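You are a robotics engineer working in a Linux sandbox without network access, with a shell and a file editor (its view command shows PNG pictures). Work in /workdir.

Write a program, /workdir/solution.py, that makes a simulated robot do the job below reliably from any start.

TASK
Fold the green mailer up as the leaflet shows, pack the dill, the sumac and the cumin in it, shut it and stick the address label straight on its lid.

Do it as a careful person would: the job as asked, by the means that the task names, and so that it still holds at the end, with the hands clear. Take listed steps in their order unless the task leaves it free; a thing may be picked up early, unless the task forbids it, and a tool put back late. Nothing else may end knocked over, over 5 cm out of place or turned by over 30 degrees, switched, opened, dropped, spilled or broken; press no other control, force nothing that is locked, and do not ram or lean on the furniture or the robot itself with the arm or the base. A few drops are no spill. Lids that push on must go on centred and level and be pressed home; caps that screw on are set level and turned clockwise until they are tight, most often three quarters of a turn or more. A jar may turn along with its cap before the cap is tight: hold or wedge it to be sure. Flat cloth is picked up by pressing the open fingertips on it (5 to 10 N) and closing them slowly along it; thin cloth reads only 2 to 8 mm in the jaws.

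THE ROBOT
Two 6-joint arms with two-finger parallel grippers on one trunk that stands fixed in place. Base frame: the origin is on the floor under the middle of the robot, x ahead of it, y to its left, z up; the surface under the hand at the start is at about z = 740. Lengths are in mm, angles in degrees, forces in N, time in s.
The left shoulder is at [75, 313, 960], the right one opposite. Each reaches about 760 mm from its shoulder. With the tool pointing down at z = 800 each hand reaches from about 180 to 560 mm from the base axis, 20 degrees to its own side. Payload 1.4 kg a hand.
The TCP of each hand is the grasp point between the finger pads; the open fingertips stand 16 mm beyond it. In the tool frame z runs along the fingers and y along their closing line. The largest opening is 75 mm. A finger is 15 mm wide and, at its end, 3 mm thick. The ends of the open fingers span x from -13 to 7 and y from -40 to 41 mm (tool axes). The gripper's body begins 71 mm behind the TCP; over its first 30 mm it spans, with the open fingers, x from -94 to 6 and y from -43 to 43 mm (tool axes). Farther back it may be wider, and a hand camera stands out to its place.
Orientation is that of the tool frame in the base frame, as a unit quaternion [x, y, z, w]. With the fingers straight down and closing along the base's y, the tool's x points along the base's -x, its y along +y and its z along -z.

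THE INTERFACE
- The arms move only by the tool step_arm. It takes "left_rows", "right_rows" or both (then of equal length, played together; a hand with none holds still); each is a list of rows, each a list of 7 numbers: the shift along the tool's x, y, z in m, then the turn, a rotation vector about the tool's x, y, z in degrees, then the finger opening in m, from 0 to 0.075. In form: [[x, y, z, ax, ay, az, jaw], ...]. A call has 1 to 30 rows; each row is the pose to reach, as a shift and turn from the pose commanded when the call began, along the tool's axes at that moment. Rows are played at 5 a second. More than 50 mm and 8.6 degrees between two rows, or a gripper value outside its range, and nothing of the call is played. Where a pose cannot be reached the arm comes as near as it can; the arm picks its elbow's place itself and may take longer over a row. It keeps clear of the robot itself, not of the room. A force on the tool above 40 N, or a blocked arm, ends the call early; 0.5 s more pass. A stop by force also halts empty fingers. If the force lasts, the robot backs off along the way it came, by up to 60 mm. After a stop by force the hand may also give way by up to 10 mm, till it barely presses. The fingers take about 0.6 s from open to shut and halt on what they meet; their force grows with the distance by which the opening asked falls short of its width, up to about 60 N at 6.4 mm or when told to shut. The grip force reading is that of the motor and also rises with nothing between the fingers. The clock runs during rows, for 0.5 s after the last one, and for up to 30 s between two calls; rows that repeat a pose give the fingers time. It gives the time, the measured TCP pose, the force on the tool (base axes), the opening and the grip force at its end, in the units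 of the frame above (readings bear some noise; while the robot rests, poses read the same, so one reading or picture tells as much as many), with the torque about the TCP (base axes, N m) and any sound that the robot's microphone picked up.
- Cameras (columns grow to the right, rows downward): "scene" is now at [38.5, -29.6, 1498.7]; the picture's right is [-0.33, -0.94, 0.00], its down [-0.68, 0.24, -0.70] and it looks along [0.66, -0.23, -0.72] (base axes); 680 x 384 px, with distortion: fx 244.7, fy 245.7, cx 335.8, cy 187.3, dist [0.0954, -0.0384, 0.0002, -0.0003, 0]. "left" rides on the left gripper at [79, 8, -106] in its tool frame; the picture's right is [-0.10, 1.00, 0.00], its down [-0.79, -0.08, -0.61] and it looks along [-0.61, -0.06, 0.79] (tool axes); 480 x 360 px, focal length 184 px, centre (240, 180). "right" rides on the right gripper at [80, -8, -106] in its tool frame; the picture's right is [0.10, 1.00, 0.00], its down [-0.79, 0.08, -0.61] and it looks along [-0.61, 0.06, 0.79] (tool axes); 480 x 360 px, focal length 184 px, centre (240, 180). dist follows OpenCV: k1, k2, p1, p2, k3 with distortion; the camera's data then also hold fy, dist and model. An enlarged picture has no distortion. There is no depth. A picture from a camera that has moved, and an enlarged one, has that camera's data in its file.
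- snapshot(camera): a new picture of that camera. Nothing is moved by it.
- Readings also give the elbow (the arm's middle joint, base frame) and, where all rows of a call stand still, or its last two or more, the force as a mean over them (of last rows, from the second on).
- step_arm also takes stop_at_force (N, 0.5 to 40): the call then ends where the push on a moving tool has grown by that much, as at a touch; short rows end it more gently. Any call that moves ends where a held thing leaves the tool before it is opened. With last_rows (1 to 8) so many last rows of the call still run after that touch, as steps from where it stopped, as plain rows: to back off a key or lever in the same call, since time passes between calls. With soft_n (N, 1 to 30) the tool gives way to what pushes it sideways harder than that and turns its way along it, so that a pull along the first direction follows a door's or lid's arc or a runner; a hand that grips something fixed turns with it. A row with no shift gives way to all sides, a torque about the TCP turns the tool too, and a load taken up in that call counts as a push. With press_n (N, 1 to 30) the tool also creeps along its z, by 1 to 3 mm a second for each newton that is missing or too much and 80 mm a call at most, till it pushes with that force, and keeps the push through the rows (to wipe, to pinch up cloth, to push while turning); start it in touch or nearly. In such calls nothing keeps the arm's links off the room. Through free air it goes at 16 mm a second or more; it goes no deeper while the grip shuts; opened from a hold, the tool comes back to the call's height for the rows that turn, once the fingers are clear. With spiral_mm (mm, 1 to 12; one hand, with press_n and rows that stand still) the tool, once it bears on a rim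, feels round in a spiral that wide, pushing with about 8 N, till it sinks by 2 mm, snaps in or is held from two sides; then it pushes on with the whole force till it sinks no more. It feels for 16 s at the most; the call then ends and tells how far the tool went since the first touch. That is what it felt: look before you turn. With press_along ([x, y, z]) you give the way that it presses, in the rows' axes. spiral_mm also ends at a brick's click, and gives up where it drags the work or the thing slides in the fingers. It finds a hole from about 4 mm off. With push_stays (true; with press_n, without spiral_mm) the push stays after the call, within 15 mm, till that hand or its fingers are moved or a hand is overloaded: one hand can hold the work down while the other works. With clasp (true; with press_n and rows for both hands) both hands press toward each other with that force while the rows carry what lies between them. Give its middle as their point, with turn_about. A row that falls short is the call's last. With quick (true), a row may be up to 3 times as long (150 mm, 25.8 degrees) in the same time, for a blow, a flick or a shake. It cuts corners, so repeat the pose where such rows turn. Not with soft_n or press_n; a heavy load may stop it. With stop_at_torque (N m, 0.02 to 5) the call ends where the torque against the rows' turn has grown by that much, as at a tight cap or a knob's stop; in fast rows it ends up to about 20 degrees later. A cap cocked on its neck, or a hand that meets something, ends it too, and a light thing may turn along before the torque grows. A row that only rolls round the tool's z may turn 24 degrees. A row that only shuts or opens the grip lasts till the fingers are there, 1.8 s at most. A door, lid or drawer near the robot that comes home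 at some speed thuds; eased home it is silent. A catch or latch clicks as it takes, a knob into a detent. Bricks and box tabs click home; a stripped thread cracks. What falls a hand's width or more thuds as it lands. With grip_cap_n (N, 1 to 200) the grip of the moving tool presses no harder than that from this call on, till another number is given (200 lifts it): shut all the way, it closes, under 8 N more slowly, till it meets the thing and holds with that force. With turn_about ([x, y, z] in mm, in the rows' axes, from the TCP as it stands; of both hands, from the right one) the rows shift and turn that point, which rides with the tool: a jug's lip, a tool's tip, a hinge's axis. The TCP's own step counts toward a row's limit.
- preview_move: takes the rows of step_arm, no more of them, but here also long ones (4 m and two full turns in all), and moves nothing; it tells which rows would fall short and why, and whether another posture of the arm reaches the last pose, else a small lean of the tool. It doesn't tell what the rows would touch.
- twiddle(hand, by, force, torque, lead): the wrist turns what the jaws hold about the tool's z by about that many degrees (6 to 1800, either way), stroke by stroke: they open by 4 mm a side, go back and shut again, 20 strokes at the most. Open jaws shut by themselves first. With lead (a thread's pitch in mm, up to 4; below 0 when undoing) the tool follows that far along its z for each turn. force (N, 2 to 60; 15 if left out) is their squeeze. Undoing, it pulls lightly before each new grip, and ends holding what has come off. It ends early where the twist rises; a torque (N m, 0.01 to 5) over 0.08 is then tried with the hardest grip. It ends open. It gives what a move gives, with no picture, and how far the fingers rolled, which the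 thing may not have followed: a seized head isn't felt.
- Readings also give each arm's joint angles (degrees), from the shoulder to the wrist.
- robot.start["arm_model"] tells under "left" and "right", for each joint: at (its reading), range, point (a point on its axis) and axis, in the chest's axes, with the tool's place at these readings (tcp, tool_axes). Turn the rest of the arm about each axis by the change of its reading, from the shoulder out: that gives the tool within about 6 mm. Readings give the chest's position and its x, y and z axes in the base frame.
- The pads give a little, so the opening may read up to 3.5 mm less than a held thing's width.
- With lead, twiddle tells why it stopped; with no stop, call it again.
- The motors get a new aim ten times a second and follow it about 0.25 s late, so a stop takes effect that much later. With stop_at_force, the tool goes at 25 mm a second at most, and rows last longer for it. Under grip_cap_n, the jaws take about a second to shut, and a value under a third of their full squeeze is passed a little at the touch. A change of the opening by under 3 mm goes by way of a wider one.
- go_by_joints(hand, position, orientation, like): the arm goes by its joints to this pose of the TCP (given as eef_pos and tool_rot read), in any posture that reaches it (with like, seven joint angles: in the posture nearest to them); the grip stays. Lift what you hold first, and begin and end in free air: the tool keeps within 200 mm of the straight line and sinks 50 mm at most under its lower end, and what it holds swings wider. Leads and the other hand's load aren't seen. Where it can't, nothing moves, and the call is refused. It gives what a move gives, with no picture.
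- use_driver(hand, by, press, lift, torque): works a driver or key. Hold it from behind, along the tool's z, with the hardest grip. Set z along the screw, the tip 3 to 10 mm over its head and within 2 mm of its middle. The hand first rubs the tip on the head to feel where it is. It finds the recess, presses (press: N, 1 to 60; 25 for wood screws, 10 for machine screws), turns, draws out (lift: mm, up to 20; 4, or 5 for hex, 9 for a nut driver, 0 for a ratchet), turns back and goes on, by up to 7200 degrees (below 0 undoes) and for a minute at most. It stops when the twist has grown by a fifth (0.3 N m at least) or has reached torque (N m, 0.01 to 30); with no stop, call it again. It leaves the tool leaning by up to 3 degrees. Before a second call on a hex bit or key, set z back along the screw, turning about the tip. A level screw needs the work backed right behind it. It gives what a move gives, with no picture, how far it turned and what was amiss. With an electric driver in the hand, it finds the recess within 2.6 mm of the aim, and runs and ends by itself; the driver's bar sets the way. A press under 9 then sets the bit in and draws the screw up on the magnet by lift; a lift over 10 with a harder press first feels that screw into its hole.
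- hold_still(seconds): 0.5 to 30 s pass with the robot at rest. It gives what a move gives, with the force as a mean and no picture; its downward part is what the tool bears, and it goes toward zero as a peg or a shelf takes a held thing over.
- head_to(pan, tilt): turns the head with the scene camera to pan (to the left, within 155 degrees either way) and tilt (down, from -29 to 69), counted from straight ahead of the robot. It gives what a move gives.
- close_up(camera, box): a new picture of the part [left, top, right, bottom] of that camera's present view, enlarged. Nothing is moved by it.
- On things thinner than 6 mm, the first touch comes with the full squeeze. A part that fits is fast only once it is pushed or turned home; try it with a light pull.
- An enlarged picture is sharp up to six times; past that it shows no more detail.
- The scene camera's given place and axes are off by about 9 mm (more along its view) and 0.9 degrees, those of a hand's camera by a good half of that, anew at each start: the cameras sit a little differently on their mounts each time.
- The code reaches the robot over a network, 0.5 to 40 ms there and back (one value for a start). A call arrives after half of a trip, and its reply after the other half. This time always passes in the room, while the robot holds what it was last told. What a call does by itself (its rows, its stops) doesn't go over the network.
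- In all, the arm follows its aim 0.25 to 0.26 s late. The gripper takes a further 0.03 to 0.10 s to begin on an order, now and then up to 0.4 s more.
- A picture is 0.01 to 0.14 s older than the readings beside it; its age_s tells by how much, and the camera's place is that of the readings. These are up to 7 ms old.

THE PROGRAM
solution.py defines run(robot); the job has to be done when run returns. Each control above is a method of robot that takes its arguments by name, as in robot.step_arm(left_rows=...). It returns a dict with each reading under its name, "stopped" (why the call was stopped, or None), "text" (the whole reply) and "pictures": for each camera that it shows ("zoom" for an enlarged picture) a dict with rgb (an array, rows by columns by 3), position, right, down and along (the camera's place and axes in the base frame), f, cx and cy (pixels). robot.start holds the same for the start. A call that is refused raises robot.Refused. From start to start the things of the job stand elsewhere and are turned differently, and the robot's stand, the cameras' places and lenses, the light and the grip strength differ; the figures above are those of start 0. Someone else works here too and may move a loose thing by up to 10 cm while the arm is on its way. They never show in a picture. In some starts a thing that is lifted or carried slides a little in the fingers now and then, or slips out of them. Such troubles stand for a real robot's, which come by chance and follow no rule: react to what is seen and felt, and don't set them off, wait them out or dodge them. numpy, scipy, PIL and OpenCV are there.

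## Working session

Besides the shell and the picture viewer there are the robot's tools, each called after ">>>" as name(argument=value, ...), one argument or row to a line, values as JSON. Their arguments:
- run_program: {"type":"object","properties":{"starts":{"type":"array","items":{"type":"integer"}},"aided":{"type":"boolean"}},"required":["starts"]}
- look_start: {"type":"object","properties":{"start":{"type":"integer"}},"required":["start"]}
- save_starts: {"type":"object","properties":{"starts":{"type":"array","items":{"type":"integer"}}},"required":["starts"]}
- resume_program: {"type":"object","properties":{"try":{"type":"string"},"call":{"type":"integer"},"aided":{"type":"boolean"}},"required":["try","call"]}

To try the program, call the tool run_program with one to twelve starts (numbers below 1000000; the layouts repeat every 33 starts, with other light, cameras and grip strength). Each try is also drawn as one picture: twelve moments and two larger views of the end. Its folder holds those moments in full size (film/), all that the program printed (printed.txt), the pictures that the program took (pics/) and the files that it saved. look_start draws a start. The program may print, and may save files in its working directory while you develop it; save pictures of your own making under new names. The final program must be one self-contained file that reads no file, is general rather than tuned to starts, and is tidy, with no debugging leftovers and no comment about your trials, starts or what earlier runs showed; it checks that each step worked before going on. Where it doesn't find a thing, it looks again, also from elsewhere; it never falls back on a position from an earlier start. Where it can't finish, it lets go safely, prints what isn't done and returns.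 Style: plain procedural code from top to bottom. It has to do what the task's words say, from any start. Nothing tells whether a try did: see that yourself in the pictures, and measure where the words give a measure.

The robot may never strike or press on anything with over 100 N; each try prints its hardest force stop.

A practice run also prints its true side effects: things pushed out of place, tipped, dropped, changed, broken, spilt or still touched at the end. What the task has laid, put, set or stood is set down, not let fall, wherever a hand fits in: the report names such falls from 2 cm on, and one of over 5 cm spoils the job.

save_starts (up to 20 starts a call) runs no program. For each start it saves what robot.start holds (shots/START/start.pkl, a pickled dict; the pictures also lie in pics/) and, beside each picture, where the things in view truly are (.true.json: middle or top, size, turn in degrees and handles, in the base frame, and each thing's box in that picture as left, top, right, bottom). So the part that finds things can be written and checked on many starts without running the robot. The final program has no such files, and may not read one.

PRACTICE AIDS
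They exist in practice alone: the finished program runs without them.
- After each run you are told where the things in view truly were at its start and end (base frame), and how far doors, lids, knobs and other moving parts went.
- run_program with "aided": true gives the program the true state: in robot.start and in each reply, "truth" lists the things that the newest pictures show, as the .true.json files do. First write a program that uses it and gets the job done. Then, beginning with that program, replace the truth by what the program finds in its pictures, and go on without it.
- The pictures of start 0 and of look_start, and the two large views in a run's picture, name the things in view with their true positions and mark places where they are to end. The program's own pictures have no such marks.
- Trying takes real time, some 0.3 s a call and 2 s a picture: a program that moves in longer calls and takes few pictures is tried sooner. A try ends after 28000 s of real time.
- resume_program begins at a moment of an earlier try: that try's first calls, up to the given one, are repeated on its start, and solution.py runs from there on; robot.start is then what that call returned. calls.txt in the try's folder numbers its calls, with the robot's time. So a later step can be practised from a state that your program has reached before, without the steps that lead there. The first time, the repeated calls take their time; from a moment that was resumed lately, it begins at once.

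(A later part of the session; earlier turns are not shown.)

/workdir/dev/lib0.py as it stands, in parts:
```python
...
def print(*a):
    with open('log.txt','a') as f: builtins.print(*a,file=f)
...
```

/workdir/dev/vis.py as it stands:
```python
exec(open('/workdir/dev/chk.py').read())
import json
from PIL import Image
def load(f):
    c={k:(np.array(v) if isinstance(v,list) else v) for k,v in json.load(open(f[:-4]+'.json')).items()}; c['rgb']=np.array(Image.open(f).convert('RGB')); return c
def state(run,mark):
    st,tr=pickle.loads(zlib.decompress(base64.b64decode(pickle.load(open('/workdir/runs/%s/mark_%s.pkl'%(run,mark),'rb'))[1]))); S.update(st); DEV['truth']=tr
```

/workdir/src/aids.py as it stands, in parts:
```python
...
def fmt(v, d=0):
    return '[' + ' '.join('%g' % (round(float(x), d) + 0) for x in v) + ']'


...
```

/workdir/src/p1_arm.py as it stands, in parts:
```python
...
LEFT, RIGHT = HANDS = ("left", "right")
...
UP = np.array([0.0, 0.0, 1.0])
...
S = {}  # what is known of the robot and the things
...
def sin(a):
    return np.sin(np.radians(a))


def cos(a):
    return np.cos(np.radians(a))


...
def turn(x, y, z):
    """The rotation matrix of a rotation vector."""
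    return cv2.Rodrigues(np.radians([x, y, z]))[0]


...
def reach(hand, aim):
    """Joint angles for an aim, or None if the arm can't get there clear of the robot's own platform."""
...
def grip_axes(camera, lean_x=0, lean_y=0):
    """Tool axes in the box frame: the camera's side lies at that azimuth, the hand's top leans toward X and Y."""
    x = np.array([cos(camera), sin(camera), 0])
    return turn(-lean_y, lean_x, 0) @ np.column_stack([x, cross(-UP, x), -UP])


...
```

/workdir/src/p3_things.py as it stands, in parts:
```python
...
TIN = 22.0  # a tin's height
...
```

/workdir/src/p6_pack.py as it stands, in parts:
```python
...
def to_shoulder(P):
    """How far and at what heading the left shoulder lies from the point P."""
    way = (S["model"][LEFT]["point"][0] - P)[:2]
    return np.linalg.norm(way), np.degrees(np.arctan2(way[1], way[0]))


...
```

```bash
cd /workdir; cat > /tmp/v.py <<'EOF'
exec(open('/workdir/dev/vis.py').read())
state('062_start20','right_side')
P=S['tins']['dill']; far,heading=to_shoulder(P); print(far,heading); toward=np.array([cos(heading),sin(heading),0])
for cam in (-90,0,90):
  for lean in range(44,70,3):
    top,R=P+(TIN+3)*UP-6*toward,turn(0,0,heading)@grip_axes(cam,lean)
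    q=reach(LEFT,(top+16*UP,R)); 
    import geo as g
    pts=np.vstack([F for k in g.HP for _,F in g.FACES['L'+k] if k.startswith(('body','cam'))])
    print(cam,lean,None if q is None else fmt(q), round((top-16*R[:,2]+pts@R.T)[:,2].min()-740))
EOF
python3 /tmp/v.py 2>&1 | tail -30; python3 -c "
import sys; sys.path.insert(0,'/workdir/dev'); import geo; print({k:v for k,v in geo.HP.items()})" | cut -c1-900
```

```text
713.8575768316814 -174.6951187320561
-90 44 None 66
-90 47 None 61
-90 50 None 56
-90 53 [0 87 23 18 94 -89] 51
-90 56 [0 83 35 8 94 -89] 46
-90 59 [0 81 41 0 94 -89] 41
-90 62 [0 80 46 -7 95 -89] 36
-90 65 [0 80 49 -13 95 -89] 31
-90 68 [0 80 52 -19 95 -89] 26
0 44 None 50
0 47 None 43
0 50 None 35
0 53 None 27
0 56 None 18
0 59 None 9
0 62 [-4 84 29 6 91 -1] 0
0 65 [-4 81 38 -3 91 -1] -9
0 68 [-4 79 45 -10 91 -1] -18
90 44 None 66
90 47 None 61
90 50 None 56
90 53 [-9 87 24 17 87 86] 51
90 56 [-9 83 35 7 87 86] 46
90 59 [-9 81 42 0 87 87] 41
90 62 [-9 80 46 -7 87 87] 36
90 65 [-9 80 50 -13 87 87] 31
90 68 [-9 80 52 -19 87 87] 26
{'tipp': array([[ -7.,   0.,  16.],
       [ -7.,   3.,  16.],
       [  5.,   0.,  16.],
       [  5.,   3.,  16.],
       [-30.,   0., -10.],
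       [-30.,   6., -10.],
       [  5.,   0., -10.],
       [  5.,   6., -10.]]), 'finp': array([[-30.,   0., -10.],
       [-30.,   6., -10.],
       [  5.,   0., -10.],
       [  5.,   6., -10.],
       [-48.,   0., -30.],
       [-48.,  13., -30.],
       [  5.,   0., -30.],
       [  5.,  13., -30.],
       [-90.,   0., -65.],
       [-90.,  22., -65.],
       [  5.,   0., -65.],
       [  5.,  22., -65.],
       [-90.,   0., -71.],
       [-90.,  22., -71.],
       [  5.,   0., -71.],
       [  5.,  22., -71.]]), 'tipm': array([[ -7.,   0.,  16.],
       [ -7.,  -3.,  16.],
       [  5.,   0.,  16.],
       [  5.,  -3.,  16.],
       [-30.,   0., -10.],
       [-30.,  -6., -10.],
       [  5.,   0., -10.],
       [  5.,  -6., -10.]]), 'finm': array([[-30.,   0., -10.],
       [-30.,  -6., -10.],
       [  5.,   0., -10.],
       [  5.,  -6., -10.],
       [-48.,   0., -30.],
       [-48., -13., -30.],
       [  5.,   0., -30.],
       [  5., -13., -30.],
       [-90.,   0., -65.],
       [-90., -22., -65.],
       [  5.,   0., -65.],
       [  5., -22., -65.],
       [-90.,   0., -71.],
       [-90., -22., -71.],
       [  5.,   0., -71.],
       [  5., -22., -71.]]), 'body': array([[ -94.,  -43., -101.],
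       [ -94.,  -43.,  -71.],
       [ -94.,   43., -101.],
       [ -94.,   43.,  -71.],
       [   6.,  -43., -101.],
       [   6.,  -43.,  -71.],
       [   6.,   43., -101.],
       [   6.,   43.,  -71.]]), 'motor': array([[-1.40000000e+01,  0.00000000e+00, -1.85000000e+02],
       [-1.40000000e+01,  0.00000000e+00, -1.01000000e+02],
       [-1.80192379e+01,  1.50000000e+01, -1.85000000e+02],
       [-1.80192379e+01,  1.50000000e+01, -1.01000000e+02],
       [-2.90000000e+01,  2.59807621e+01, -1.85000000e+02],
       [-2.90000000e+01,  2.59807621e+01, -1.01000000e+02],
       [-4.40000000e+01,  3.00000000e+01, -1.85000000e+02],
       [-4.40000000e+01,  3.00000000e+01, -1.01000000e+02],
       [-5.90000000e+01,  2.59807621e+01, -1.85000000e+02],
       [-5.90000000e+01,  2.59807621e+01, -1.01000000e+02],
       [-6.99807621e+01,  1.50000000e+01, -1.85000000e+02],
       [-6.99807621e+01,  1.50000000e+01, -1.01000000e+02],
       [-7.40000000e+01,  3.67394040e-15, -1.85000000e+02],
       [-7.40000000e+01,  3.67394040e-15, -1.01000000e+02],
       [-6.99807621e+01, -1.50000000e+01, -1.85000000e+02],
       [-6.99807621e+01, -1.50000000e+01, -1.01000000e+02],
       [-5.90000000e+01, -2.59807621e+01, -1.85000000e+02],
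       [-5.90000000e+01, -2.59807621e+01, -1.01000000e+02],
       [-4.40000000e+01, -3.00000000e+01, -1.85000000e+02],
       [-4.40000000e+01, -3.00000000e+01, -1.01000000e+02],
       [-2.90000000e+01, -2.59807621e+01, -1.85000000e+02],
       [-2.90000000e+01, -2.59807621e+01, -1.01000000e+02],
       [-1.80192379e+01, -1.50000000e+01, -1.85000000e+02],
       [-1.80192379e+01, -1.50000000e+01, -1.01000000e+02]]), 'conn': array([[ -98.,  -16., -135.],
       [ -98.,  -16., -101.],
       [ -98.,   16., -135.],
       [ -98.,   16., -101.],
       [ -70.,  -16., -135.],
       [ -70.,  -16., -101.],
       [ -70.,   16., -135.],
       [ -70.,   16., -101.]]), 'cam': array([[  85.24241155,  -16.        , -140.45875566],
       [  65.54124434,  -16.        , -115.24241155],
       [  85.24241155,   16.        , -140.45875566],
       [  65.54124434,   16.        , -115.24241155],
       [ 110.45875566,  -16.        , -120.75758845],
       [  90.75758845,  -16.        ,  -95.54124434],
       [ 110.45875566,   16.        , -120.75758845],
       [  90.75758845,   16.        ,  -95.54124434]]), 'stalk': array([[ -20.,  -14., -135.],
       [ -20.,  -14., -119.],
       [ -20.,   14., -135.],
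       [ -20.,   14., -119.],
       [  85.,  -14., -135.],
       [  85.,  -14., -119.],
       [  85.,   14., -135.],
       [  85.,   14., -119.]])}
```

>>> run_program(
  starts=[46,62,33,35,53,60,40,51,36,45],
  aided=true,
)

```text
start 46: the program ran to its end; ended at 334 s after 194 calls; force stops 1, the hardest at 40 N; side effects: none; picture: runs/063_start46/film.png
truly, at the start (base frame, mm): green mailer middle [477.0, -70.0, 741.0], turned -75.0 degrees; dill middle [552.0, 459.0, 759.0], turned -123.0 degrees; green mailer inside top [481.0, -69.0, 743.0], turned -75.0 degrees; sumac middle [623.0, 413.0, 759.0], turned -123.0 degrees; cumin middle [694.0, 366.0, 759.0], turned -123.0 degrees; address label middle [605.0, -382.0, 815.0], turned -55.0 degrees; green mailer left front ear middle [379.0, 17.0, 741.0], turned to -0.0 degrees (shut 90.0, open 0.0); green mailer front wall middle [407.0, -89.0, 741.0], turned to 0.0 degrees (shut 90.0, open 0.0); green mailer left outer wall middle [446.0, 46.0, 741.0], turned to -0.0 degrees (shut 90.0, open 0.0); green mailer left wall top middle [438.0, 75.0, 741.0], turned to -0.0 degrees (shut 90.0, open 0.0); green mailer left inner wall middle [430.0, 103.0, 741.0], turned to -0.0 degrees (shut 90.0, open 0.0); green mailer right front ear middle [437.0, -195.0, 741.0], turned to -0.0 degrees (shut 90.0, open 0.0); green mailer left back ear middle [517.0, 55.0, 741.0], turned to 0.0 degrees (shut 90.0, open 0.0); green mailer back wall middle [548.0, -51.0, 741.0], turned to -0.0 degrees (shut 90.0, open 0.0); green mailer right outer wall middle [508.0, -186.0, 741.0], turned to -0.0 degrees (shut 90.0, open 0.0); green mailer right wall top middle [516.0, -215.0, 741.0],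 turned to -0.0 degrees (shut 90.0, open 0.0)
truly, at the end (base frame, mm): green mailer middle [388.0, -20.0, 741.0], turned -96.0 degrees; dill middle [552.0, 459.0, 759.0], turned -123.0 degrees; green mailer inside top [392.0, -20.0, 743.0], turned -96.0 degrees; sumac middle [623.0, 413.0, 759.0], turned -123.0 degrees; cumin middle [694.0, 366.0, 759.0], turned -123.0 degrees; address label middle [605.0, -382.0, 815.0], turned -55.0 degrees; green mailer right inner wall middle [368.0, -198.0, 742.0], turned to 0.6 degrees (shut 90.0, open 0.0); green mailer right wall top middle [371.0, -169.0, 742.0], turned to -0.6 degrees (shut 90.0, open 0.0); green mailer right front ear middle [324.0, -123.0, 766.0], turned to -1.2 degrees (shut 90.0, open 0.0); green mailer right lid wing middle [434.0, -127.0, 839.0], turned to 0.0 degrees (shut 90.0, open 0.0); green mailer right outer wall middle [374.0, -139.0, 742.0], turned to 0.5 degrees (shut 90.0, open 0.0); green mailer left inner wall middle [408.0, 158.0, 742.0], turned to -0.0 degrees (shut 90.0, open 0.0); green mailer right back ear middle [426.0, -135.0, 766.0], turned to -1.1 degrees (shut 90.0, open 0.0)
truly, parts that move: green mailer left front ear turns from 90 (shut) to 0 (open) degrees: -0 at the start, -2.6 to 0.1 on the way, -1.1 at the end; green mailer front wall turns from 90 (shut) to 0 (open) degrees: 0 at the start, 0 to 135.7 on the way, 78.1 at the end; green mailer left outer wall turns from 90 (shut) to 0 (open) degrees: -0 at the start, -3.4 to 0.7 on the way, -0.8 at the end; green mailer left wall top turns from 90 (shut) to 0 (open) degrees: -0 at the start, -0 to 0.6 on the way, 0.4 at the end; green mailer left inner wall turns from 90 (shut) to 0 (open) degrees: -0 at the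 start, -0.1 to -0 on the way, -0 at the end; green mailer right front ear turns from 90 (shut) to 0 (open) degrees: -0 at the start, -2.6 to 0.1 on the way, -1.2 at the end; green mailer left back ear turns from 90 (shut) to 0 (open) degrees: 0 at the start, -1.1 to 49.7 on the way, 44.1 at the end; green mailer back wall turns from 90 (shut) to 0 (open) degrees: -0 at the start, -0.1 to 96.4 on the way, 80.2 at the end
Trouble in left_ears: the mailer was not found.
Trouble in left_ears: a move was stopped (stopped in row 9 (left hand): the force on the tool passed its limit at 40 N (the readings are from after the stop); the commanded pose is now the measured one).
Trouble in left_ears: a move was stopped (None).
Not done: folding the left ears in, folding the right ears in, rolling the left side in, rolling the right side in, packing the tins, bending the tuck flap, bending the right wing, bending the left wing, lowering the lid, shutting the lid, putting the label on, rubbing the label down.

start 62: the program ran to its end; ended at 384 s after 230 calls; force stops 1, the hardest at 40 N; side effects: none; picture: runs/063_start62/film.png
truly, at the start (base frame, mm): green mailer middle [489.0, -116.0, 741.0], turned -79.0 degrees; dill middle [466.0, 304.0, 759.0], turned -129.0 degrees; green mailer inside top [493.0, -115.0, 743.0], turned -79.0 degrees; sumac middle [532.0, 251.0, 759.0], turned -129.0 degrees; cumin middle [599.0, 198.0, 759.0], turned -129.0 degrees; address label middle [617.0, -435.0, 815.0], turned -53.0 degrees; green mailer right front ear middle [441.0, -237.0, 741.0], turned to -0.0 degrees (shut 90.0, open 0.0); green mailer right inner wall middle [525.0, -291.0, 741.0], turned to 0.0 degrees (shut 90.0, open 0.0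); green mailer right wall top middle [519.0, -263.0, 741.0], turned to -0.0 degrees (shut 90.0, open 0.0); green mailer right outer wall middle [513.0, -233.0, 741.0], turned to -0.0 degrees (shut 90.0, open 0.0); white parcel board middle [532.0, 251.0, 744.0], turned -129.0 degrees; green mailer front wall middle [418.0, -130.0, 741.0], turned to 0.0 degrees (shut 90.0, open 0.0); label feeder middle [656.0, -406.0, 777.0], turned -53.0 degrees
truly, at the end (base frame, mm): green mailer middle [382.0, -69.0, 742.0], turned -97.0 degrees; dill middle [466.0, 304.0, 759.0], turned -129.0 degrees; green mailer inside top [386.0, -69.0, 743.0], turned -97.0 degrees; sumac middle [532.0, 251.0, 759.0], turned -129.0 degrees; cumin middle [599.0, 198.0, 759.0], turned -129.0 degrees; address label middle [617.0, -435.0, 815.0], turned -53.0 degrees; green mailer right inner wall middle [359.0, -246.0, 742.0], turned to 0.5 degrees (shut 90.0, open 0.0); green mailer right wall top middle [362.0, -217.0, 742.0], turned to -0.6 degrees (shut 90.0, open 0.0); green mailer right front ear middle [316.0, -171.0, 766.0], turned to -0.7 degrees (shut 90.0, open 0.0); green mailer right lid wing middle [432.0, -177.0, 838.0], turned to 0.1 degrees (shut 90.0, open 0.0); green mailer right outer wall middle [366.0, -188.0, 742.0], turned to 0.7 degrees (shut 90.0, open 0.0); green mailer right back ear middle [418.0, -184.0, 766.0], turned to -1.0 degrees (shut 90.0, open 0.0); white parcel board middle [532.0, 251.0, 744.0], turned -129.0 degrees
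truly, parts that move: green mailer right front ear turns from 90 (shut) to 0 (open) degrees: -0 at the start, -5.4 to 0.1 on the way, -0.7 at the end; green mailer right inner wall turns from 90 (shut) to 0 (open) degrees: 0 at the start, 0 to 0.7 on the way, 0.5 at the end; green mailer right wall top turns from 90 (shut) to 0 (open) degrees: -0 at the start, -0.6 to 0.7 on the way, -0.6 at the end; green mailer right outer wall turns from 90 (shut) to 0 (open) degrees: -0 at the start, -0.1 to 2.4 on the way, 0.7 at the end; green mailer front wall turns from 90 (shut) to 0 (open) degrees: 0 at the start, 0 to 137.2 on the way, 78.2 at the end; green mailer left outer wall turns from 90 (shut) to 0 (open) degrees: -0 at the start, -0.5 to 0.3 on the way, -0 at the end; green mailer left wall top turns from 90 (shut) to 0 (open) degrees: -0 at the start, -0 to 1 on the way, 1 at the end; green mailer left inner wall turns from 90 (shut) to 0 (open) degrees: -0 at the start, -0 to 0.2 on the way, 0.2 at the end
Trouble in left_ears: the mailer was not found.
Trouble in left_ears: the mailer was not found.
Trouble in left_ears: a move was stopped (stopped in row 9 (left hand): the force on the tool passed its limit at 40 N (the readings are from after the stop); the commanded pose is now the measured one).
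Not done: folding the left ears in, folding the right ears in, rolling the left side in, rolling the right side in, packing the tins, bending the tuck flap, bending the right wing, bending the left wing, lowering the lid, shutting the lid, putting the label on, rubbing the label down.

start 33: the program ran to its end; ended at 606 s after 411 calls; force stops 1, the hardest at 40 N; side effects: none; picture: runs/063_start33/film.png
truly, at the start (base frame, mm): green mailer middle [472.0, -2.0, 741.0], turned -79.0 degrees; dill middle [614.0, 224.0, 759.0], turned 27.0 degrees; green mailer inside top [476.0, -1.0, 743.0], turned -79.0 degrees; sumac middle [575.0, 300.0, 759.0], turned 27.0 degrees; cumin middle [537.0, 376.0, 759.0], turned 27.0 degrees; address label middle [453.0, -445.0, 815.0], turned -58.0 degrees; green mailer front wall middle [401.0, -15.0, 741.0], turned to 0.0 degrees (shut 90.0, open 0.0); green mailer right front ear middle [422.0, -123.0, 741.0], turned to -0.0 degrees (shut 90.0, open 0.0); green mailer left front ear middle [381.0, 93.0, 741.0], turned to -0.0 degrees (shut 90.0, open 0.0); green mailer right outer wall middle [494.0, -120.0, 741.0], turned to -0.0 degrees (shut 90.0, open 0.0); green mailer right wall top middle [500.0, -149.0, 741.0], turned to -0.0 degrees (shut 90.0, open 0.0); green mailer right inner wall middle [505.0, -177.0, 741.0], turned to 0.0 degrees (shut 90.0, open 0.0); green mailer left outer wall middle [450.0, 116.0, 741.0], turned to -0.0 degrees (shut 90.0, open 0.0); green mailer back wall middle [544.0, 12.0, 741.0], turned to -0.0 degrees (shut 90.0, open 0.0); green mailer right back ear middle [563.0, -96.0, 741.0], turned to 0.0 degrees (shut 90.0, open 0.0); green mailer left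 wall top middle [444.0, 146.0, 741.0], turned to -0.0 degrees (shut 90.0, open 0.0)
truly, at the end (base frame, mm): green mailer middle [384.0, 18.0, 741.0], turned -94.0 degrees; dill middle [614.0, 224.0, 759.0], turned 27.0 degrees; green mailer inside top [388.0, 18.0, 743.0], turned -94.0 degrees; sumac middle [575.0, 300.0, 759.0], turned 27.0 degrees; cumin middle [537.0, 376.0, 759.0], turned 27.0 degrees; address label middle [453.0, -445.0, 815.0], turned -58.0 degrees; label feeder middle [494.0, -419.0, 777.0], turned -58.0 degrees; green mailer right inner wall middle [372.0, -160.0, 743.0], turned to 0.5 degrees (shut 90.0, open 0.0); green mailer right wall top middle [374.0, -131.0, 742.0], turned to -0.2 degrees (shut 90.0, open 0.0); green mailer left lid wing middle [437.0, 113.0, 841.0], turned to 35.0 degrees (shut 90.0, open 0.0); green mailer left wall top middle [390.0, 108.0, 794.0], turned to 94.8 degrees (shut 90.0, open 0.0); green mailer left front ear middle [361.0, 110.0, 768.0], turned to 89.3 degrees (shut 90.0, open 0.0); green mailer left outer wall middle [390.0, 112.0, 768.0], turned to 89.4 degrees (shut 90.0, open 0.0); green mailer right lid wing middle [434.0, -86.0, 839.0], turned to 0.1 degrees (shut 90.0, open 0.0); green mailer left inner wall middle [390.0, 105.0, 768.0], turned to 84.4 degrees (shut 90.0, open 0.0); white parcel board middle [575.0, 300.0, 744.0], turned 27.0 degrees
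truly, parts that move: green mailer front wall turns from 90 (shut) to 0 (open) degrees: 0 at the start, 0 to 135.4 on the way, 84.6 at the end; green mailer right front ear turns from 90 (shut) to 0 (open) degrees: -0 at the start, -2.1 to 164.5 on the way, 89.2 at the end; green mailer left front ear turns from 90 (shut) to 0 (open) degrees: -0 at the start, -2.1 to 167 on the way, 89.3 at the end; green mailer right outer wall turns from 90 (shut) to 0 (open) degrees: -0 at the start, -0.1 to 2.1 on the way, 0.7 at the end; green mailer right wall top turns from 90 (shut) to 0 (open) degrees: -0 at the start, -0.7 to 0.7 on the way, -0.2 at the end; green mailer right inner wall turns from 90 (shut) to 0 (open) degrees: 0 at the start, 0 to 0.9 on the way, 0.5 at the end; green mailer left outer wall turns from 90 (shut) to 0 (open) degrees: -0 at the start, -0.1 to 90.5 on the way, 89.4 at the end; green mailer back wall turns from 90 (shut) to 0 (open) degrees: -0 at the start, -0 to 95.1 on the way, 86.6 at the end
Trouble in left_side: a move was stopped (stopped in row 5 (right hand): the force on the tool passed its limit at 40 N (the readings are from after the stop); the commanded pose is now the measured one).
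Trouble in left_side: a move was stopped (None).
Trouble in left_side: the left side did not click.
Not done: rolling the left side in, rolling the right side in, packing the tins, bending the tuck flap, bending the right wing, bending the left wing, lowering the lid, shutting the lid, putting the label on, rubbing the label down.

start 35: the program ran to its end; ended at 834 s after 587 calls; force stops 0; side effects: none; picture: runs/063_start35/film.png
truly, at the start (base frame, mm): green mailer middle [452.0, 48.0, 741.0], turned -96.0 degrees; dill middle [434.0, 388.0, 759.0], turned -18.0 degrees; green mailer inside top [456.0, 48.0, 743.0], turned -96.0 degrees; sumac middle [461.0, 469.0, 759.0], turned -18.0 degrees; cumin middle [488.0, 550.0, 759.0], turned -18.0 degrees; address label middle [457.0, -256.0, 815.0], turned -95.0 degrees; label feeder middle [505.0, -260.0, 777.0], turned -95.0 degrees; green mailer right inner wall middle [434.0, -129.0, 741.0], turned to 0.0 degrees (shut 90.0, open 0.0); green mailer right wall top middle [437.0, -101.0, 741.0], turned to -0.0 degrees (shut 90.0, open 0.0); white parcel board middle [461.0, 469.0, 744.0], turned -18.0 degrees; green mailer right front ear middle [370.0, -54.0, 741.0], turned to -0.0 degrees (shut 90.0, open 0.0); green mailer right outer wall middle [440.0, -71.0, 741.0], turned to -0.0 degrees (shut 90.0, open 0.0); green mailer right back ear middle [512.0, -68.0, 741.0], turned to 0.0 degrees (shut 90.0, open 0.0)
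truly, at the end (base frame, mm): green mailer middle [376.0, 16.0, 741.0], turned -81.0 degrees; cumin middle [375.0, 67.0, 754.0], turned -98.0 degrees; address label middle [381.0, -1.0, 794.0], turned -81.0 degrees; white parcel board middle [462.0, 468.0, 744.0], turned -18.0 degrees; label feeder middle [505.0, -260.0, 777.0], turned -95.0 degrees; green mailer left wall top middle [363.0, 105.0, 795.0], turned to 80.3 degrees (shut 90.0, open 0.0); green mailer left front ear middle [336.0, 101.0, 767.0], turned to 89.4 degrees (shut 90.0, open 0.0); green mailer left outer wall middle [362.0, 108.0, 768.0], turned to 89.5 degrees (shut 90.0, open 0.0); green mailer left inner wall middle [363.0, 101.0, 770.0], turned to 98.8 degrees (shut 90.0, open 0.0); green mailer left lid wing middle [365.0, 97.0, 773.0], turned to 88.8 degrees (shut 90.0, open 0.0)
truly, parts that move: green mailer right inner wall turns from 90 (shut) to 0 (open) degrees: 0 at the start, 0 to 101.4 on the way, 96.8 at the end; green mailer right wall top turns from 90 (shut) to 0 (open) degrees: -0 at the start, -0.6 to 96.2 on the way, 82.4 at the end; green mailer right front ear turns from 90 (shut) to 0 (open) degrees: -0 at the start, -2.4 to 161.4 on the way, 89.4 at the end; green mailer right outer wall turns from 90 (shut) to 0 (open) degrees: -0 at the start, -0.1 to 90.5 on the way, 89.5 at the end; green mailer right back ear turns from 90 (shut) to 0 (open) degrees: 0 at the start, -4.2 to 156.6 on the way, 89.4 at the end; green mailer left inner wall turns from 90 (shut) to 0 (open) degrees: -0 at the start, -0 to 110.5 on the way, 98.8 at the end; green mailer left front ear turns from 90 (shut) to 0 (open) degrees: -0 at the start, -2.4 to 164.1 on the way, 89.4 at the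 end; green mailer left wall top turns from 90 (shut) to 0 (open) degrees: -0 at the start, -0 to 96.4 on the way, 80.3 at the end
Trouble in right_wing: the right wing crease stands at only 0 degrees.
The mailer is folded, packed, shut and labelled.

start 53: the program ran to its end; ended at 802 s after 553 calls; force stops 0; side effects: none; picture: runs/063_start53/film.png
truly, at the start (base frame, mm): green mailer middle [469.0, 16.0, 741.0], turned -126.0 degrees; dill middle [785.0, 366.0, 759.0], turned 109.0 degrees; green mailer inside top [472.0, 14.0, 743.0], turned -126.0 degrees; sumac middle [705.0, 337.0, 759.0], turned 109.0 degrees; cumin middle [624.0, 309.0, 759.0], turned 109.0 degrees; address label middle [450.0, -345.0, 815.0], turned -93.0 degrees; green mailer right inner wall middle [364.0, -129.0, 741.0], turned to 0.0 degrees (shut 90.0, open 0.0); green mailer right wall top middle [381.0, -105.0, 741.0], turned to -0.0 degrees (shut 90.0, open 0.0); green mailer right front ear middle [347.0, -31.0, 741.0], turned to -0.0 degrees (shut 90.0, open 0.0); green mailer right outer wall middle [399.0, -81.0, 741.0], turned to -0.0 degrees (shut 90.0, open 0.0); green mailer right back ear middle [463.0, -115.0, 741.0], turned to 0.0 degrees (shut 90.0, open 0.0); green mailer front wall middle [410.0, 59.0, 741.0], turned to 0.0 degrees (shut 90.0, open 0.0); green mailer right lid wing middle [527.0, -150.0, 741.0], turned to 0.0 degrees (shut 90.0, open 0.0); green mailer back wall middle [528.0, -27.0, 741.0], turned to -0.0 degrees (shut 90.0, open 0.0); green mailer lid middle [586.0, -69.0, 741.0], turned to -0.0 degrees (shut 90.0, open 0.0); label feeder middle [498.0, -348.0, 777.0], turned -93.0 degrees
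truly, at the end (base frame, mm): green mailer middle [359.0, 21.0, 741.0], turned -101.0 degrees; dill middle [378.0, 76.0, 754.0], turned 17.0 degrees; address label middle [359.0, 3.0, 794.0], turned -100.0 degrees; label feeder middle [498.0, -348.0, 777.0], turned -93.0 degrees; green mailer left front ear middle [347.0, 115.0, 768.0], turned to 89.4 degrees (shut 90.0, open 0.0); green mailer left wall top middle [375.0, 110.0, 795.0], turned to 81.7 degrees (shut 90.0, open 0.0); green mailer left outer wall middle [376.0, 113.0, 768.0], turned to 89.5 degrees (shut 90.0, open 0.0); green mailer right wall top middle [342.0, -67.0, 795.0], turned to 82.0 degrees (shut 90.0, open 0.0); green mailer left inner wall middle [374.0, 106.0, 770.0], turned to 97.4 degrees (shut 90.0, open 0.0); green mailer left lid wing middle [375.0, 102.0, 773.0], turned to 88.8 degrees (shut 90.0, open 0.0)
truly, parts that move: green mailer right inner wall turns from 90 (shut) to 0 (open) degrees: 0 at the start, 0 to 108.8 on the way, 97.1 at the end; green mailer right wall top turns from 90 (shut) to 0 (open) degrees: -0 at the start, -0.6 to 99.3 on the way, 82 at the end; green mailer right front ear turns from 90 (shut) to 0 (open) degrees: -0 at the start, -2.6 to 161.4 on the way, 89.3 at the end; green mailer right outer wall turns from 90 (shut) to 0 (open) degrees: -0 at the start, -0.1 to 90.4 on the way, 89.5 at the end; green mailer right back ear turns from 90 (shut) to 0 (open) degrees: 0 at the start, -3.9 to 156.8 on the way, 89.4 at the end; green mailer front wall turns from 90 (shut) to 0 (open) degrees: 0 at the start, 0 to 135.7 on the way, 85.5 at the end; green mailer right lid wing turns from 90 (shut) to 0 (open) degrees: 0 at the start, -0.7 to 150.1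 on the way, 88.8 at the end; green mailer back wall turns from 90 (shut) to 0 (open) degrees: -0 at the start, -0.1 to 95.6 on the way, 91.4 at the end
The mailer is folded, packed, shut and labelled.

start 60: the program ran to its end; ended at 751 s after 535 calls; force stops 0; side effects: none; picture: runs/063_start60/film.png
truly, at the start (base frame, mm): green mailer middle [412.0, 40.0, 741.0], turned -95.0 degrees; dill middle [583.0, 469.0, 759.0], turned 109.0 degrees; green mailer inside top [416.0, 40.0, 743.0], turned -95.0 degrees; sumac middle [503.0, 441.0, 759.0], turned 109.0 degrees; cumin middle [422.0, 414.0, 759.0], turned 109.0 degrees; address label middle [474.0, -328.0, 815.0], turned -94.0 degrees; green mailer right front ear middle [332.0, -63.0, 741.0], turned to -0.0 degrees (shut 90.0, open 0.0); green mailer front wall middle [340.0, 47.0, 741.0], turned to 0.0 degrees (shut 90.0, open 0.0); green mailer right outer wall middle [402.0, -79.0, 741.0], turned to -0.0 degrees (shut 90.0, open 0.0); green mailer right wall top middle [399.0, -109.0, 741.0], turned to -0.0 degrees (shut 90.0, open 0.0); green mailer right inner wall middle [397.0, -138.0, 741.0], turned to 0.0 degrees (shut 90.0, open 0.0); green mailer right back ear middle [474.0, -75.0, 741.0], turned to 0.0 degrees (shut 90.0, open 0.0); green mailer left front ear middle [351.0, 156.0, 741.0], turned to -0.0 degrees (shut 90.0, open 0.0); green mailer back wall middle [485.0, 34.0, 741.0], turned to -0.0 degrees (shut 90.0, open 0.0); green mailer left outer wall middle [423.0, 160.0, 741.0], turned to -0.0 degrees (shut 90.0, open 0.0); green mailer left wall top middle [426.0, 190.0, 741.0], turned to -0.0 degrees (shut 90.0, open 0.0)
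truly, at the end (base frame, mm): green mailer middle [393.0, 20.0, 741.0], turned -86.0 degrees; cumin middle [395.0, 70.0, 754.0], turned 32.0 degrees; address label middle [397.0, 3.0, 794.0], turned -86.0 degrees; white parcel board middle [502.0, 439.0, 744.0], turned 108.0 degrees; label feeder middle [521.0, -331.0, 777.0], turned -94.0 degrees; green mailer left wall top middle [387.0, 111.0, 795.0], turned to 82.8 degrees (shut 90.0, open 0.0); green mailer left front ear middle [359.0, 109.0, 767.0], turned to 89.4 degrees (shut 90.0, open 0.0); green mailer left outer wall middle [386.0, 114.0, 768.0], turned to 89.5 degrees (shut 90.0, open 0.0); green mailer left inner wall middle [387.0, 107.0, 770.0], turned to 96.4 degrees (shut 90.0, open 0.0); green mailer left lid wing middle [388.0, 103.0, 773.0], turned to 88.8 degrees (shut 90.0, open 0.0)
truly, parts that move: green mailer right front ear turns from 90 (shut) to 0 (open) degrees: -0 at the start, -3.3 to 167.6 on the way, 89.4 at the end; green mailer front wall turns from 90 (shut) to 0 (open) degrees: 0 at the start, -1.7 to 136.2 on the way, 87.4 at the end; green mailer right outer wall turns from 90 (shut) to 0 (open) degrees: -0 at the start, -0.1 to 90.4 on the way, 89.5 at the end; green mailer right wall top turns from 90 (shut) to 0 (open) degrees: -0 at the start, -0.6 to 98.7 on the way, 81.7 at the end; green mailer right inner wall turns from 90 (shut) to 0 (open) degrees: 0 at the start, 0 to 107.8 on the way, 97.5 at the end; green mailer right back ear turns from 90 (shut) to 0 (open) degrees: 0 at the start, -3.7 to 158.3 on the way, 89.4 at the end; green mailer left front ear turns from 90 (shut) to 0 (open) degrees: -0 at the start, -3.3 to 165.8 on the way, 89.4 at the end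; green mailer back wall turns from 90 (shut) to 0 (open) degrees: -0 at the start, -0 to 91.5 on the way, 91.5 at the end
The mailer is folded, packed, shut and labelled.

start 40: the program ran to its end; ended at 252 s after 162 calls; force stops 0; side effects: none; picture: runs/063_start40/film.png
truly, at the start (base frame, mm): green mailer middle [402.0, -9.0, 741.0], turned -94.0 degrees; dill middle [488.0, 413.0, 759.0], turned 138.0 degrees; green mailer inside top [406.0, -10.0, 743.0], turned -94.0 degrees; sumac middle [431.0, 349.0, 759.0], turned 138.0 degrees; cumin middle [375.0, 286.0, 759.0], turned 138.0 degrees; address label middle [459.0, -262.0, 815.0], turned -124.0 degrees; white parcel board middle [431.0, 349.0, 744.0], turned 138.0 degrees; green mailer left inner wall middle [416.0, 169.0, 741.0], turned to -0.0 degrees (shut 90.0, open 0.0); green mailer right front ear middle [322.0, -113.0, 741.0], turned to -0.0 degrees (shut 90.0, open 0.0); green mailer front wall middle [329.0, -4.0, 741.0], turned to 0.0 degrees (shut 90.0, open 0.0); green mailer left wall top middle [413.0, 140.0, 741.0], turned to -0.0 degrees (shut 90.0, open 0.0); green mailer right outer wall middle [392.0, -129.0, 741.0], turned to -0.0 degrees (shut 90.0, open 0.0); green mailer right wall top middle [390.0, -159.0, 741.0], turned to -0.0 degrees (shut 90.0, open 0.0); green mailer left outer wall middle [411.0, 110.0, 741.0], turned to -0.0 degrees (shut 90.0, open 0.0); green mailer left front ear middle [339.0, 106.0, 741.0], turned to -0.0 degrees (shut 90.0, open 0.0); green mailer right inner wall middle [388.0, -188.0, 741.0], turned to 0.0 degrees (shut 90.0, open 0.0)
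truly, at the end (base frame, mm): green mailer middle [277.0, -55.0, 742.0], turned -49.0 degrees; dill middle [488.0, 413.0, 759.0], turned 138.0 degrees; green mailer inside top [280.0, -52.0, 743.0], turned -49.0 degrees; sumac middle [431.0, 349.0, 759.0], turned 138.0 degrees; cumin middle [375.0, 286.0, 759.0], turned 138.0 degrees; address label middle [459.0, -262.0, 815.0], turned -124.0 degrees; white parcel board middle [431.0, 349.0, 744.0], turned 138.0 degrees; label feeder middle [499.0, -290.0, 777.0], turned -124.0 degrees; green mailer right front ear middle [308.0, -172.0, 766.0], turned to -1.1 degrees (shut 90.0, open 0.0); green mailer right inner wall middle [393.0, -191.0, 742.0], turned to 0.3 degrees (shut 90.0, open 0.0); green mailer right wall top middle [374.0, -169.0, 742.0], turned to -0.3 degrees (shut 90.0, open 0.0); green mailer left lid wing middle [293.0, 92.0, 818.0], turned to 0.1 degrees (shut 90.0, open 0.0); green mailer right outer wall middle [355.0, -146.0, 742.0], turned to -0.0 degrees (shut 90.0, open 0.0); green mailer front wall middle [237.0, -89.0, 767.0], turned to 77.6 degrees (shut 90.0, open 0.0); green mailer left back ear middle [253.0, 69.0, 761.0], turned to 0.1 degrees (shut 90.0, open 0.0)
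truly, parts that move: green mailer left inner wall turns from 90 (shut) to 0 (open) degrees: -0 at the start, -0 to -0 on the way, -0 at the end; green mailer right front ear turns from 90 (shut) to 0 (open) degrees: -0 at the start, -3.5 to 1.5 on the way, -1.1 at the end; green mailer front wall turns from 90 (shut) to 0 (open) degrees: 0 at the start, -1.5 to 136.2 on the way, 77.6 at the end; green mailer left wall top turns from 90 (shut) to 0 (open) degrees: -0 at the start, -0 to 0.5 on the way, 0.4 at the end; green mailer right outer wall turns from 90 (shut) to 0 (open) degrees: -0 at the start, -0.1 to 1.5 on the way, -0 at the end; green mailer right wall top turns from 90 (shut) to 0 (open) degrees: -0 at the start, -0.3 to 0.6 on the way, -0.3 at the end; green mailer left outer wall turns from 90 (shut) to 0 (open) degrees: -0 at the start, -0.1 to 0.6 on the way, 0.2 at the end; green mailer left front ear turns from 90 (shut) to 0 (open) degrees: -0 at the start, -3.5 to 0.1 on the way, -1.2 at the end
Trouble in crease_back: the back crease stands at only 51 degrees.
Trouble in crease_back: a pose is out of the left arm's reach.
Trouble in crease_back: a pose is out of the left arm's reach.
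Not done: creasing the back wall, folding the left ears in, folding the right ears in, rolling the left side in, rolling the right side in, packing the tins, bending the tuck flap, bending the right wing, bending the left wing, lowering the lid, shutting the lid, putting the label on, rubbing the label down.

start 51: the program ran to its end; ended at 797 s after 544 calls; force stops 0; side effects: none; picture: runs/063_start51/film.png
truly, at the start (base frame, mm): green mailer middle [470.0, -55.0, 741.0], turned -122.0 degrees; dill middle [479.0, 248.0, 759.0], turned 15.0 degrees; green mailer inside top [473.0, -57.0, 743.0], turned -122.0 degrees; sumac middle [457.0, 330.0, 759.0], turned 15.0 degrees; cumin middle [434.0, 412.0, 759.0], turned 15.0 degrees; address label middle [458.0, -417.0, 815.0], turned -54.0 degrees; label feeder middle [497.0, -389.0, 777.0], turned -54.0 degrees; green mailer right inner wall middle [375.0, -206.0, 741.0], turned to 0.0 degrees (shut 90.0, open 0.0); green mailer right wall top middle [390.0, -182.0, 741.0], turned to -0.0 degrees (shut 90.0, open 0.0); white parcel board middle [457.0, 330.0, 744.0], turned 15.0 degrees; green mailer right outer wall middle [406.0, -157.0, 741.0], turned to -0.0 degrees (shut 90.0, open 0.0); green mailer right back ear middle [472.0, -186.0, 741.0], turned to 0.0 degrees (shut 90.0, open 0.0); green mailer right front ear middle [351.0, -110.0, 741.0], turned to -0.0 degrees (shut 90.0, open 0.0); green mailer right lid wing middle [539.0, -217.0, 741.0], turned to 0.0 degrees (shut 90.0, open 0.0)
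truly, at the end (base frame, mm): green mailer middle [417.0, 13.0, 741.0], turned -65.0 degrees; cumin middle [403.0, 64.0, 754.0], turned -42.0 degrees; address label middle [430.0, -7.0, 794.0], turned -66.0 degrees; white parcel board middle [454.0, 348.0, 744.0], turned 12.0 degrees; label feeder middle [497.0, -389.0, 777.0], turned -54.0 degrees; green mailer left wall top middle [380.0, 95.0, 795.0], turned to 82.7 degrees (shut 90.0, open 0.0)
truly, parts that move: green mailer right inner wall turns from 90 (shut) to 0 (open) degrees: 0 at the start, 0 to 109.5 on the way, 97.6 at the end; green mailer right wall top turns from 90 (shut) to 0 (open) degrees: -0 at the start, -0.6 to 98.8 on the way, 81.6 at the end; green mailer right outer wall turns from 90 (shut) to 0 (open) degrees: -0 at the start, -0.2 to 90.3 on the way, 89.5 at the end; green mailer right back ear turns from 90 (shut) to 0 (open) degrees: 0 at the start, -3.3 to 160.8 on the way, 89.4 at the end; green mailer right front ear turns from 90 (shut) to 0 (open) degrees: -0 at the start, -2.8 to 163.3 on the way, 89.4 at the end; green mailer right lid wing turns from 90 (shut) to 0 (open) degrees: 0 at the start, 0 to 150.2 on the way, 88.8 at the end; green mailer front wall turns from 90 (shut) to 0 (open) degrees: 0 at the start, 0 to 135.8 on the way, 88.8 at the end; green mailer left front ear turns from 90 (shut) to 0 (open) degrees: -0 at the start, -2.8 to 164.2 on the way, 89.4 at the end
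Trouble in rub_label: the lid crease stands at only 84 degrees.
The mailer is folded, packed, shut and labelled.

start 36: the program ran to its end; ended at 869 s after 587 calls; force stops 0; side effects: none; picture: runs/063_start36/film.png
truly, at the start (base frame, mm): green mailer middle [336.0, 95.0, 741.0], turned -74.0 degrees; dill middle [396.0, 424.0, 759.0], turned -106.0 degrees; green mailer inside top [340.0, 96.0, 743.0], turned -74.0 degrees; sumac middle [478.0, 401.0, 759.0], turned -106.0 degrees; cumin middle [560.0, 378.0, 759.0], turned -106.0 degrees; address label middle [379.0, -282.0, 815.0], turned -56.0 degrees; green mailer right front ear middle [299.0, -31.0, 741.0], turned to -0.0 degrees (shut 90.0, open 0.0); green mailer front wall middle [267.0, 74.0, 741.0], turned to 0.0 degrees (shut 90.0, open 0.0); green mailer right outer wall middle [370.0, -20.0, 741.0], turned to -0.0 degrees (shut 90.0, open 0.0); green mailer right wall top middle [378.0, -49.0, 741.0], turned to -0.0 degrees (shut 90.0, open 0.0); green mailer right inner wall middle [387.0, -77.0, 741.0], turned to 0.0 degrees (shut 90.0, open 0.0); green mailer right back ear middle [436.0, 10.0, 741.0], turned to 0.0 degrees (shut 90.0, open 0.0); green mailer back wall middle [407.0, 115.0, 741.0], turned to -0.0 degrees (shut 90.0, open 0.0); green mailer left front ear middle [237.0, 180.0, 741.0], turned to -0.0 degrees (shut 90.0, open 0.0); green mailer left outer wall middle [303.0, 210.0, 741.0], turned to -0.0 degrees (shut 90.0, open 0.0); green mailer right lid wing middle [503.0, 39.0, 741.0], turned to 0.0 degrees (shut 90.0, open 0.0)
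truly, at the end (base frame, mm): green mailer middle [431.0, 23.0, 741.0], turned -70.0 degrees; cumin middle [423.0, 76.0, 754.0], turned -155.0 degrees; address label middle [444.0, 2.0, 794.0], turned -70.0 degrees; label feeder middle [419.0, -254.0, 777.0], turned -56.0 degrees; white parcel board middle [478.0, 401.0, 744.0], turned -106.0 degrees; green mailer left wall top middle [401.0, 108.0, 795.0], turned to 81.8 degrees (shut 90.0, open 0.0); green mailer left outer wall middle [400.0, 111.0, 768.0], turned to 89.5 degrees (shut 90.0, open 0.0); green mailer left inner wall middle [402.0, 104.0, 770.0], turned to 97.3 degrees (shut 90.0, open 0.0); green mailer left lid wing middle [405.0, 101.0, 773.0], turned to 88.8 degrees (shut 90.0, open 0.0)
truly, parts that move: green mailer right front ear turns from 90 (shut) to 0 (open) degrees: -0 at the start, -2.3 to 162.3 on the way, 89.4 at the end; green mailer front wall turns from 90 (shut) to 0 (open) degrees: 0 at the start, -1.7 to 135.5 on the way, 88.9 at the end; green mailer right outer wall turns from 90 (shut) to 0 (open) degrees: -0 at the start, -0.1 to 90.4 on the way, 89.5 at the end; green mailer right wall top turns from 90 (shut) to 0 (open) degrees: -0 at the start, -0.6 to 99 on the way, 82 at the end; green mailer right inner wall turns from 90 (shut) to 0 (open) degrees: 0 at the start, 0 to 109 on the way, 97.1 at the end; green mailer right back ear turns from 90 (shut) to 0 (open) degrees: 0 at the start, -3.9 to 157.7 on the way, 89.4 at the end; green mailer back wall turns from 90 (shut) to 0 (open) degrees: -0 at the start, -0 to 91.5 on the way, 91.4 at the end; green mailer left front ear turns from 90 (shut) to 0 (open) degrees: -0 at the start, -2.3 to 167 on the way, 89.4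 at the end
Trouble in right_wing: the right wing crease stands at only 28 degrees.
The mailer is folded, packed, shut and labelled.

start 45: the program ran to its end; ended at 825 s after 579 calls; force stops 0; side effects: none; picture: runs/063_start45/film.png
truly, at the start (base frame, mm): green mailer middle [463.0, 112.0, 741.0], turned -87.0 degrees; dill middle [460.0, 458.0, 759.0], turned -126.0 degrees; green mailer inside top [467.0, 113.0, 743.0], turned -87.0 degrees; sumac middle [530.0, 408.0, 759.0], turned -126.0 degrees; cumin middle [599.0, 359.0, 759.0], turned -126.0 degrees; address label middle [460.0, -213.0, 815.0], turned -82.0 degrees; green mailer right front ear middle [397.0, -1.0, 741.0], turned to -0.0 degrees (shut 90.0, open 0.0); green mailer front wall middle [390.0, 109.0, 741.0], turned to 0.0 degrees (shut 90.0, open 0.0); green mailer right outer wall middle [469.0, -7.0, 741.0], turned to -0.0 degrees (shut 90.0, open 0.0); green mailer right wall top middle [471.0, -37.0, 741.0], turned to -0.0 degrees (shut 90.0, open 0.0); green mailer right inner wall middle [472.0, -66.0, 741.0], turned to 0.0 degrees (shut 90.0, open 0.0); green mailer left front ear middle [386.0, 218.0, 741.0], turned to -0.0 degrees (shut 90.0, open 0.0); green mailer right back ear middle [540.0, 6.0, 741.0], turned to 0.0 degrees (shut 90.0, open 0.0); green mailer back wall middle [536.0, 116.0, 741.0], turned to -0.0 degrees (shut 90.0, open 0.0); green mailer left outer wall middle [457.0, 232.0, 741.0], turned to -0.0 degrees (shut 90.0, open 0.0); label feeder middle [507.0, -206.0, 777.0], turned -82.0 degrees
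truly, at the end (base frame, mm): green mailer middle [323.0, 10.0, 741.0], turned -46.0 degrees; cumin middle [291.0, 55.0, 754.0], turned -146.0 degrees; address label middle [341.0, -1.0, 794.0], turned -47.0 degrees; white parcel board middle [530.0, 408.0, 744.0], turned -126.0 degrees; label feeder middle [507.0, -206.0, 777.0], turned -82.0 degrees; green mailer left wall top middle [260.0, 74.0, 795.0], turned to 80.5 degrees (shut 90.0, open 0.0)
truly, parts that move: green mailer right front ear turns from 90 (shut) to 0 (open) degrees: -0 at the start, -4.6 to 157.8 on the way, 89.4 at the end; green mailer front wall turns from 90 (shut) to 0 (open) degrees: 0 at the start, 0 to 136.8 on the way, 88 at the end; green mailer right outer wall turns from 90 (shut) to 0 (open) degrees: -0 at the start, -0.1 to 90.5 on the way, 89.5 at the end; green mailer right wall top turns from 90 (shut) to 0 (open) degrees: -0 at the start, -0.7 to 89.8 on the way, 80.5 at the end; green mailer right inner wall turns from 90 (shut) to 0 (open) degrees: 0 at the start, 0 to 108.6 on the way, 98.6 at the end; green mailer left front ear turns from 90 (shut) to 0 (open) degrees: -0 at the start, -4.6 to 167.1 on the way, 89.4 at the end; green mailer right back ear turns from 90 (shut) to 0 (open) degrees: 0 at the start, -4 to 155.5 on the way, 89.4 at the end; green mailer back wall turns from 90 (shut) to 0 (open) degrees: -0 at the start, -0 to 95.2 on the way, 91.4 at the end
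Trouble in rub_label: the lid crease stands at only 77 degrees.
Trouble in rub_label: the lid crease stands at only 77 degrees.
Not done: rubbing the label down.
```

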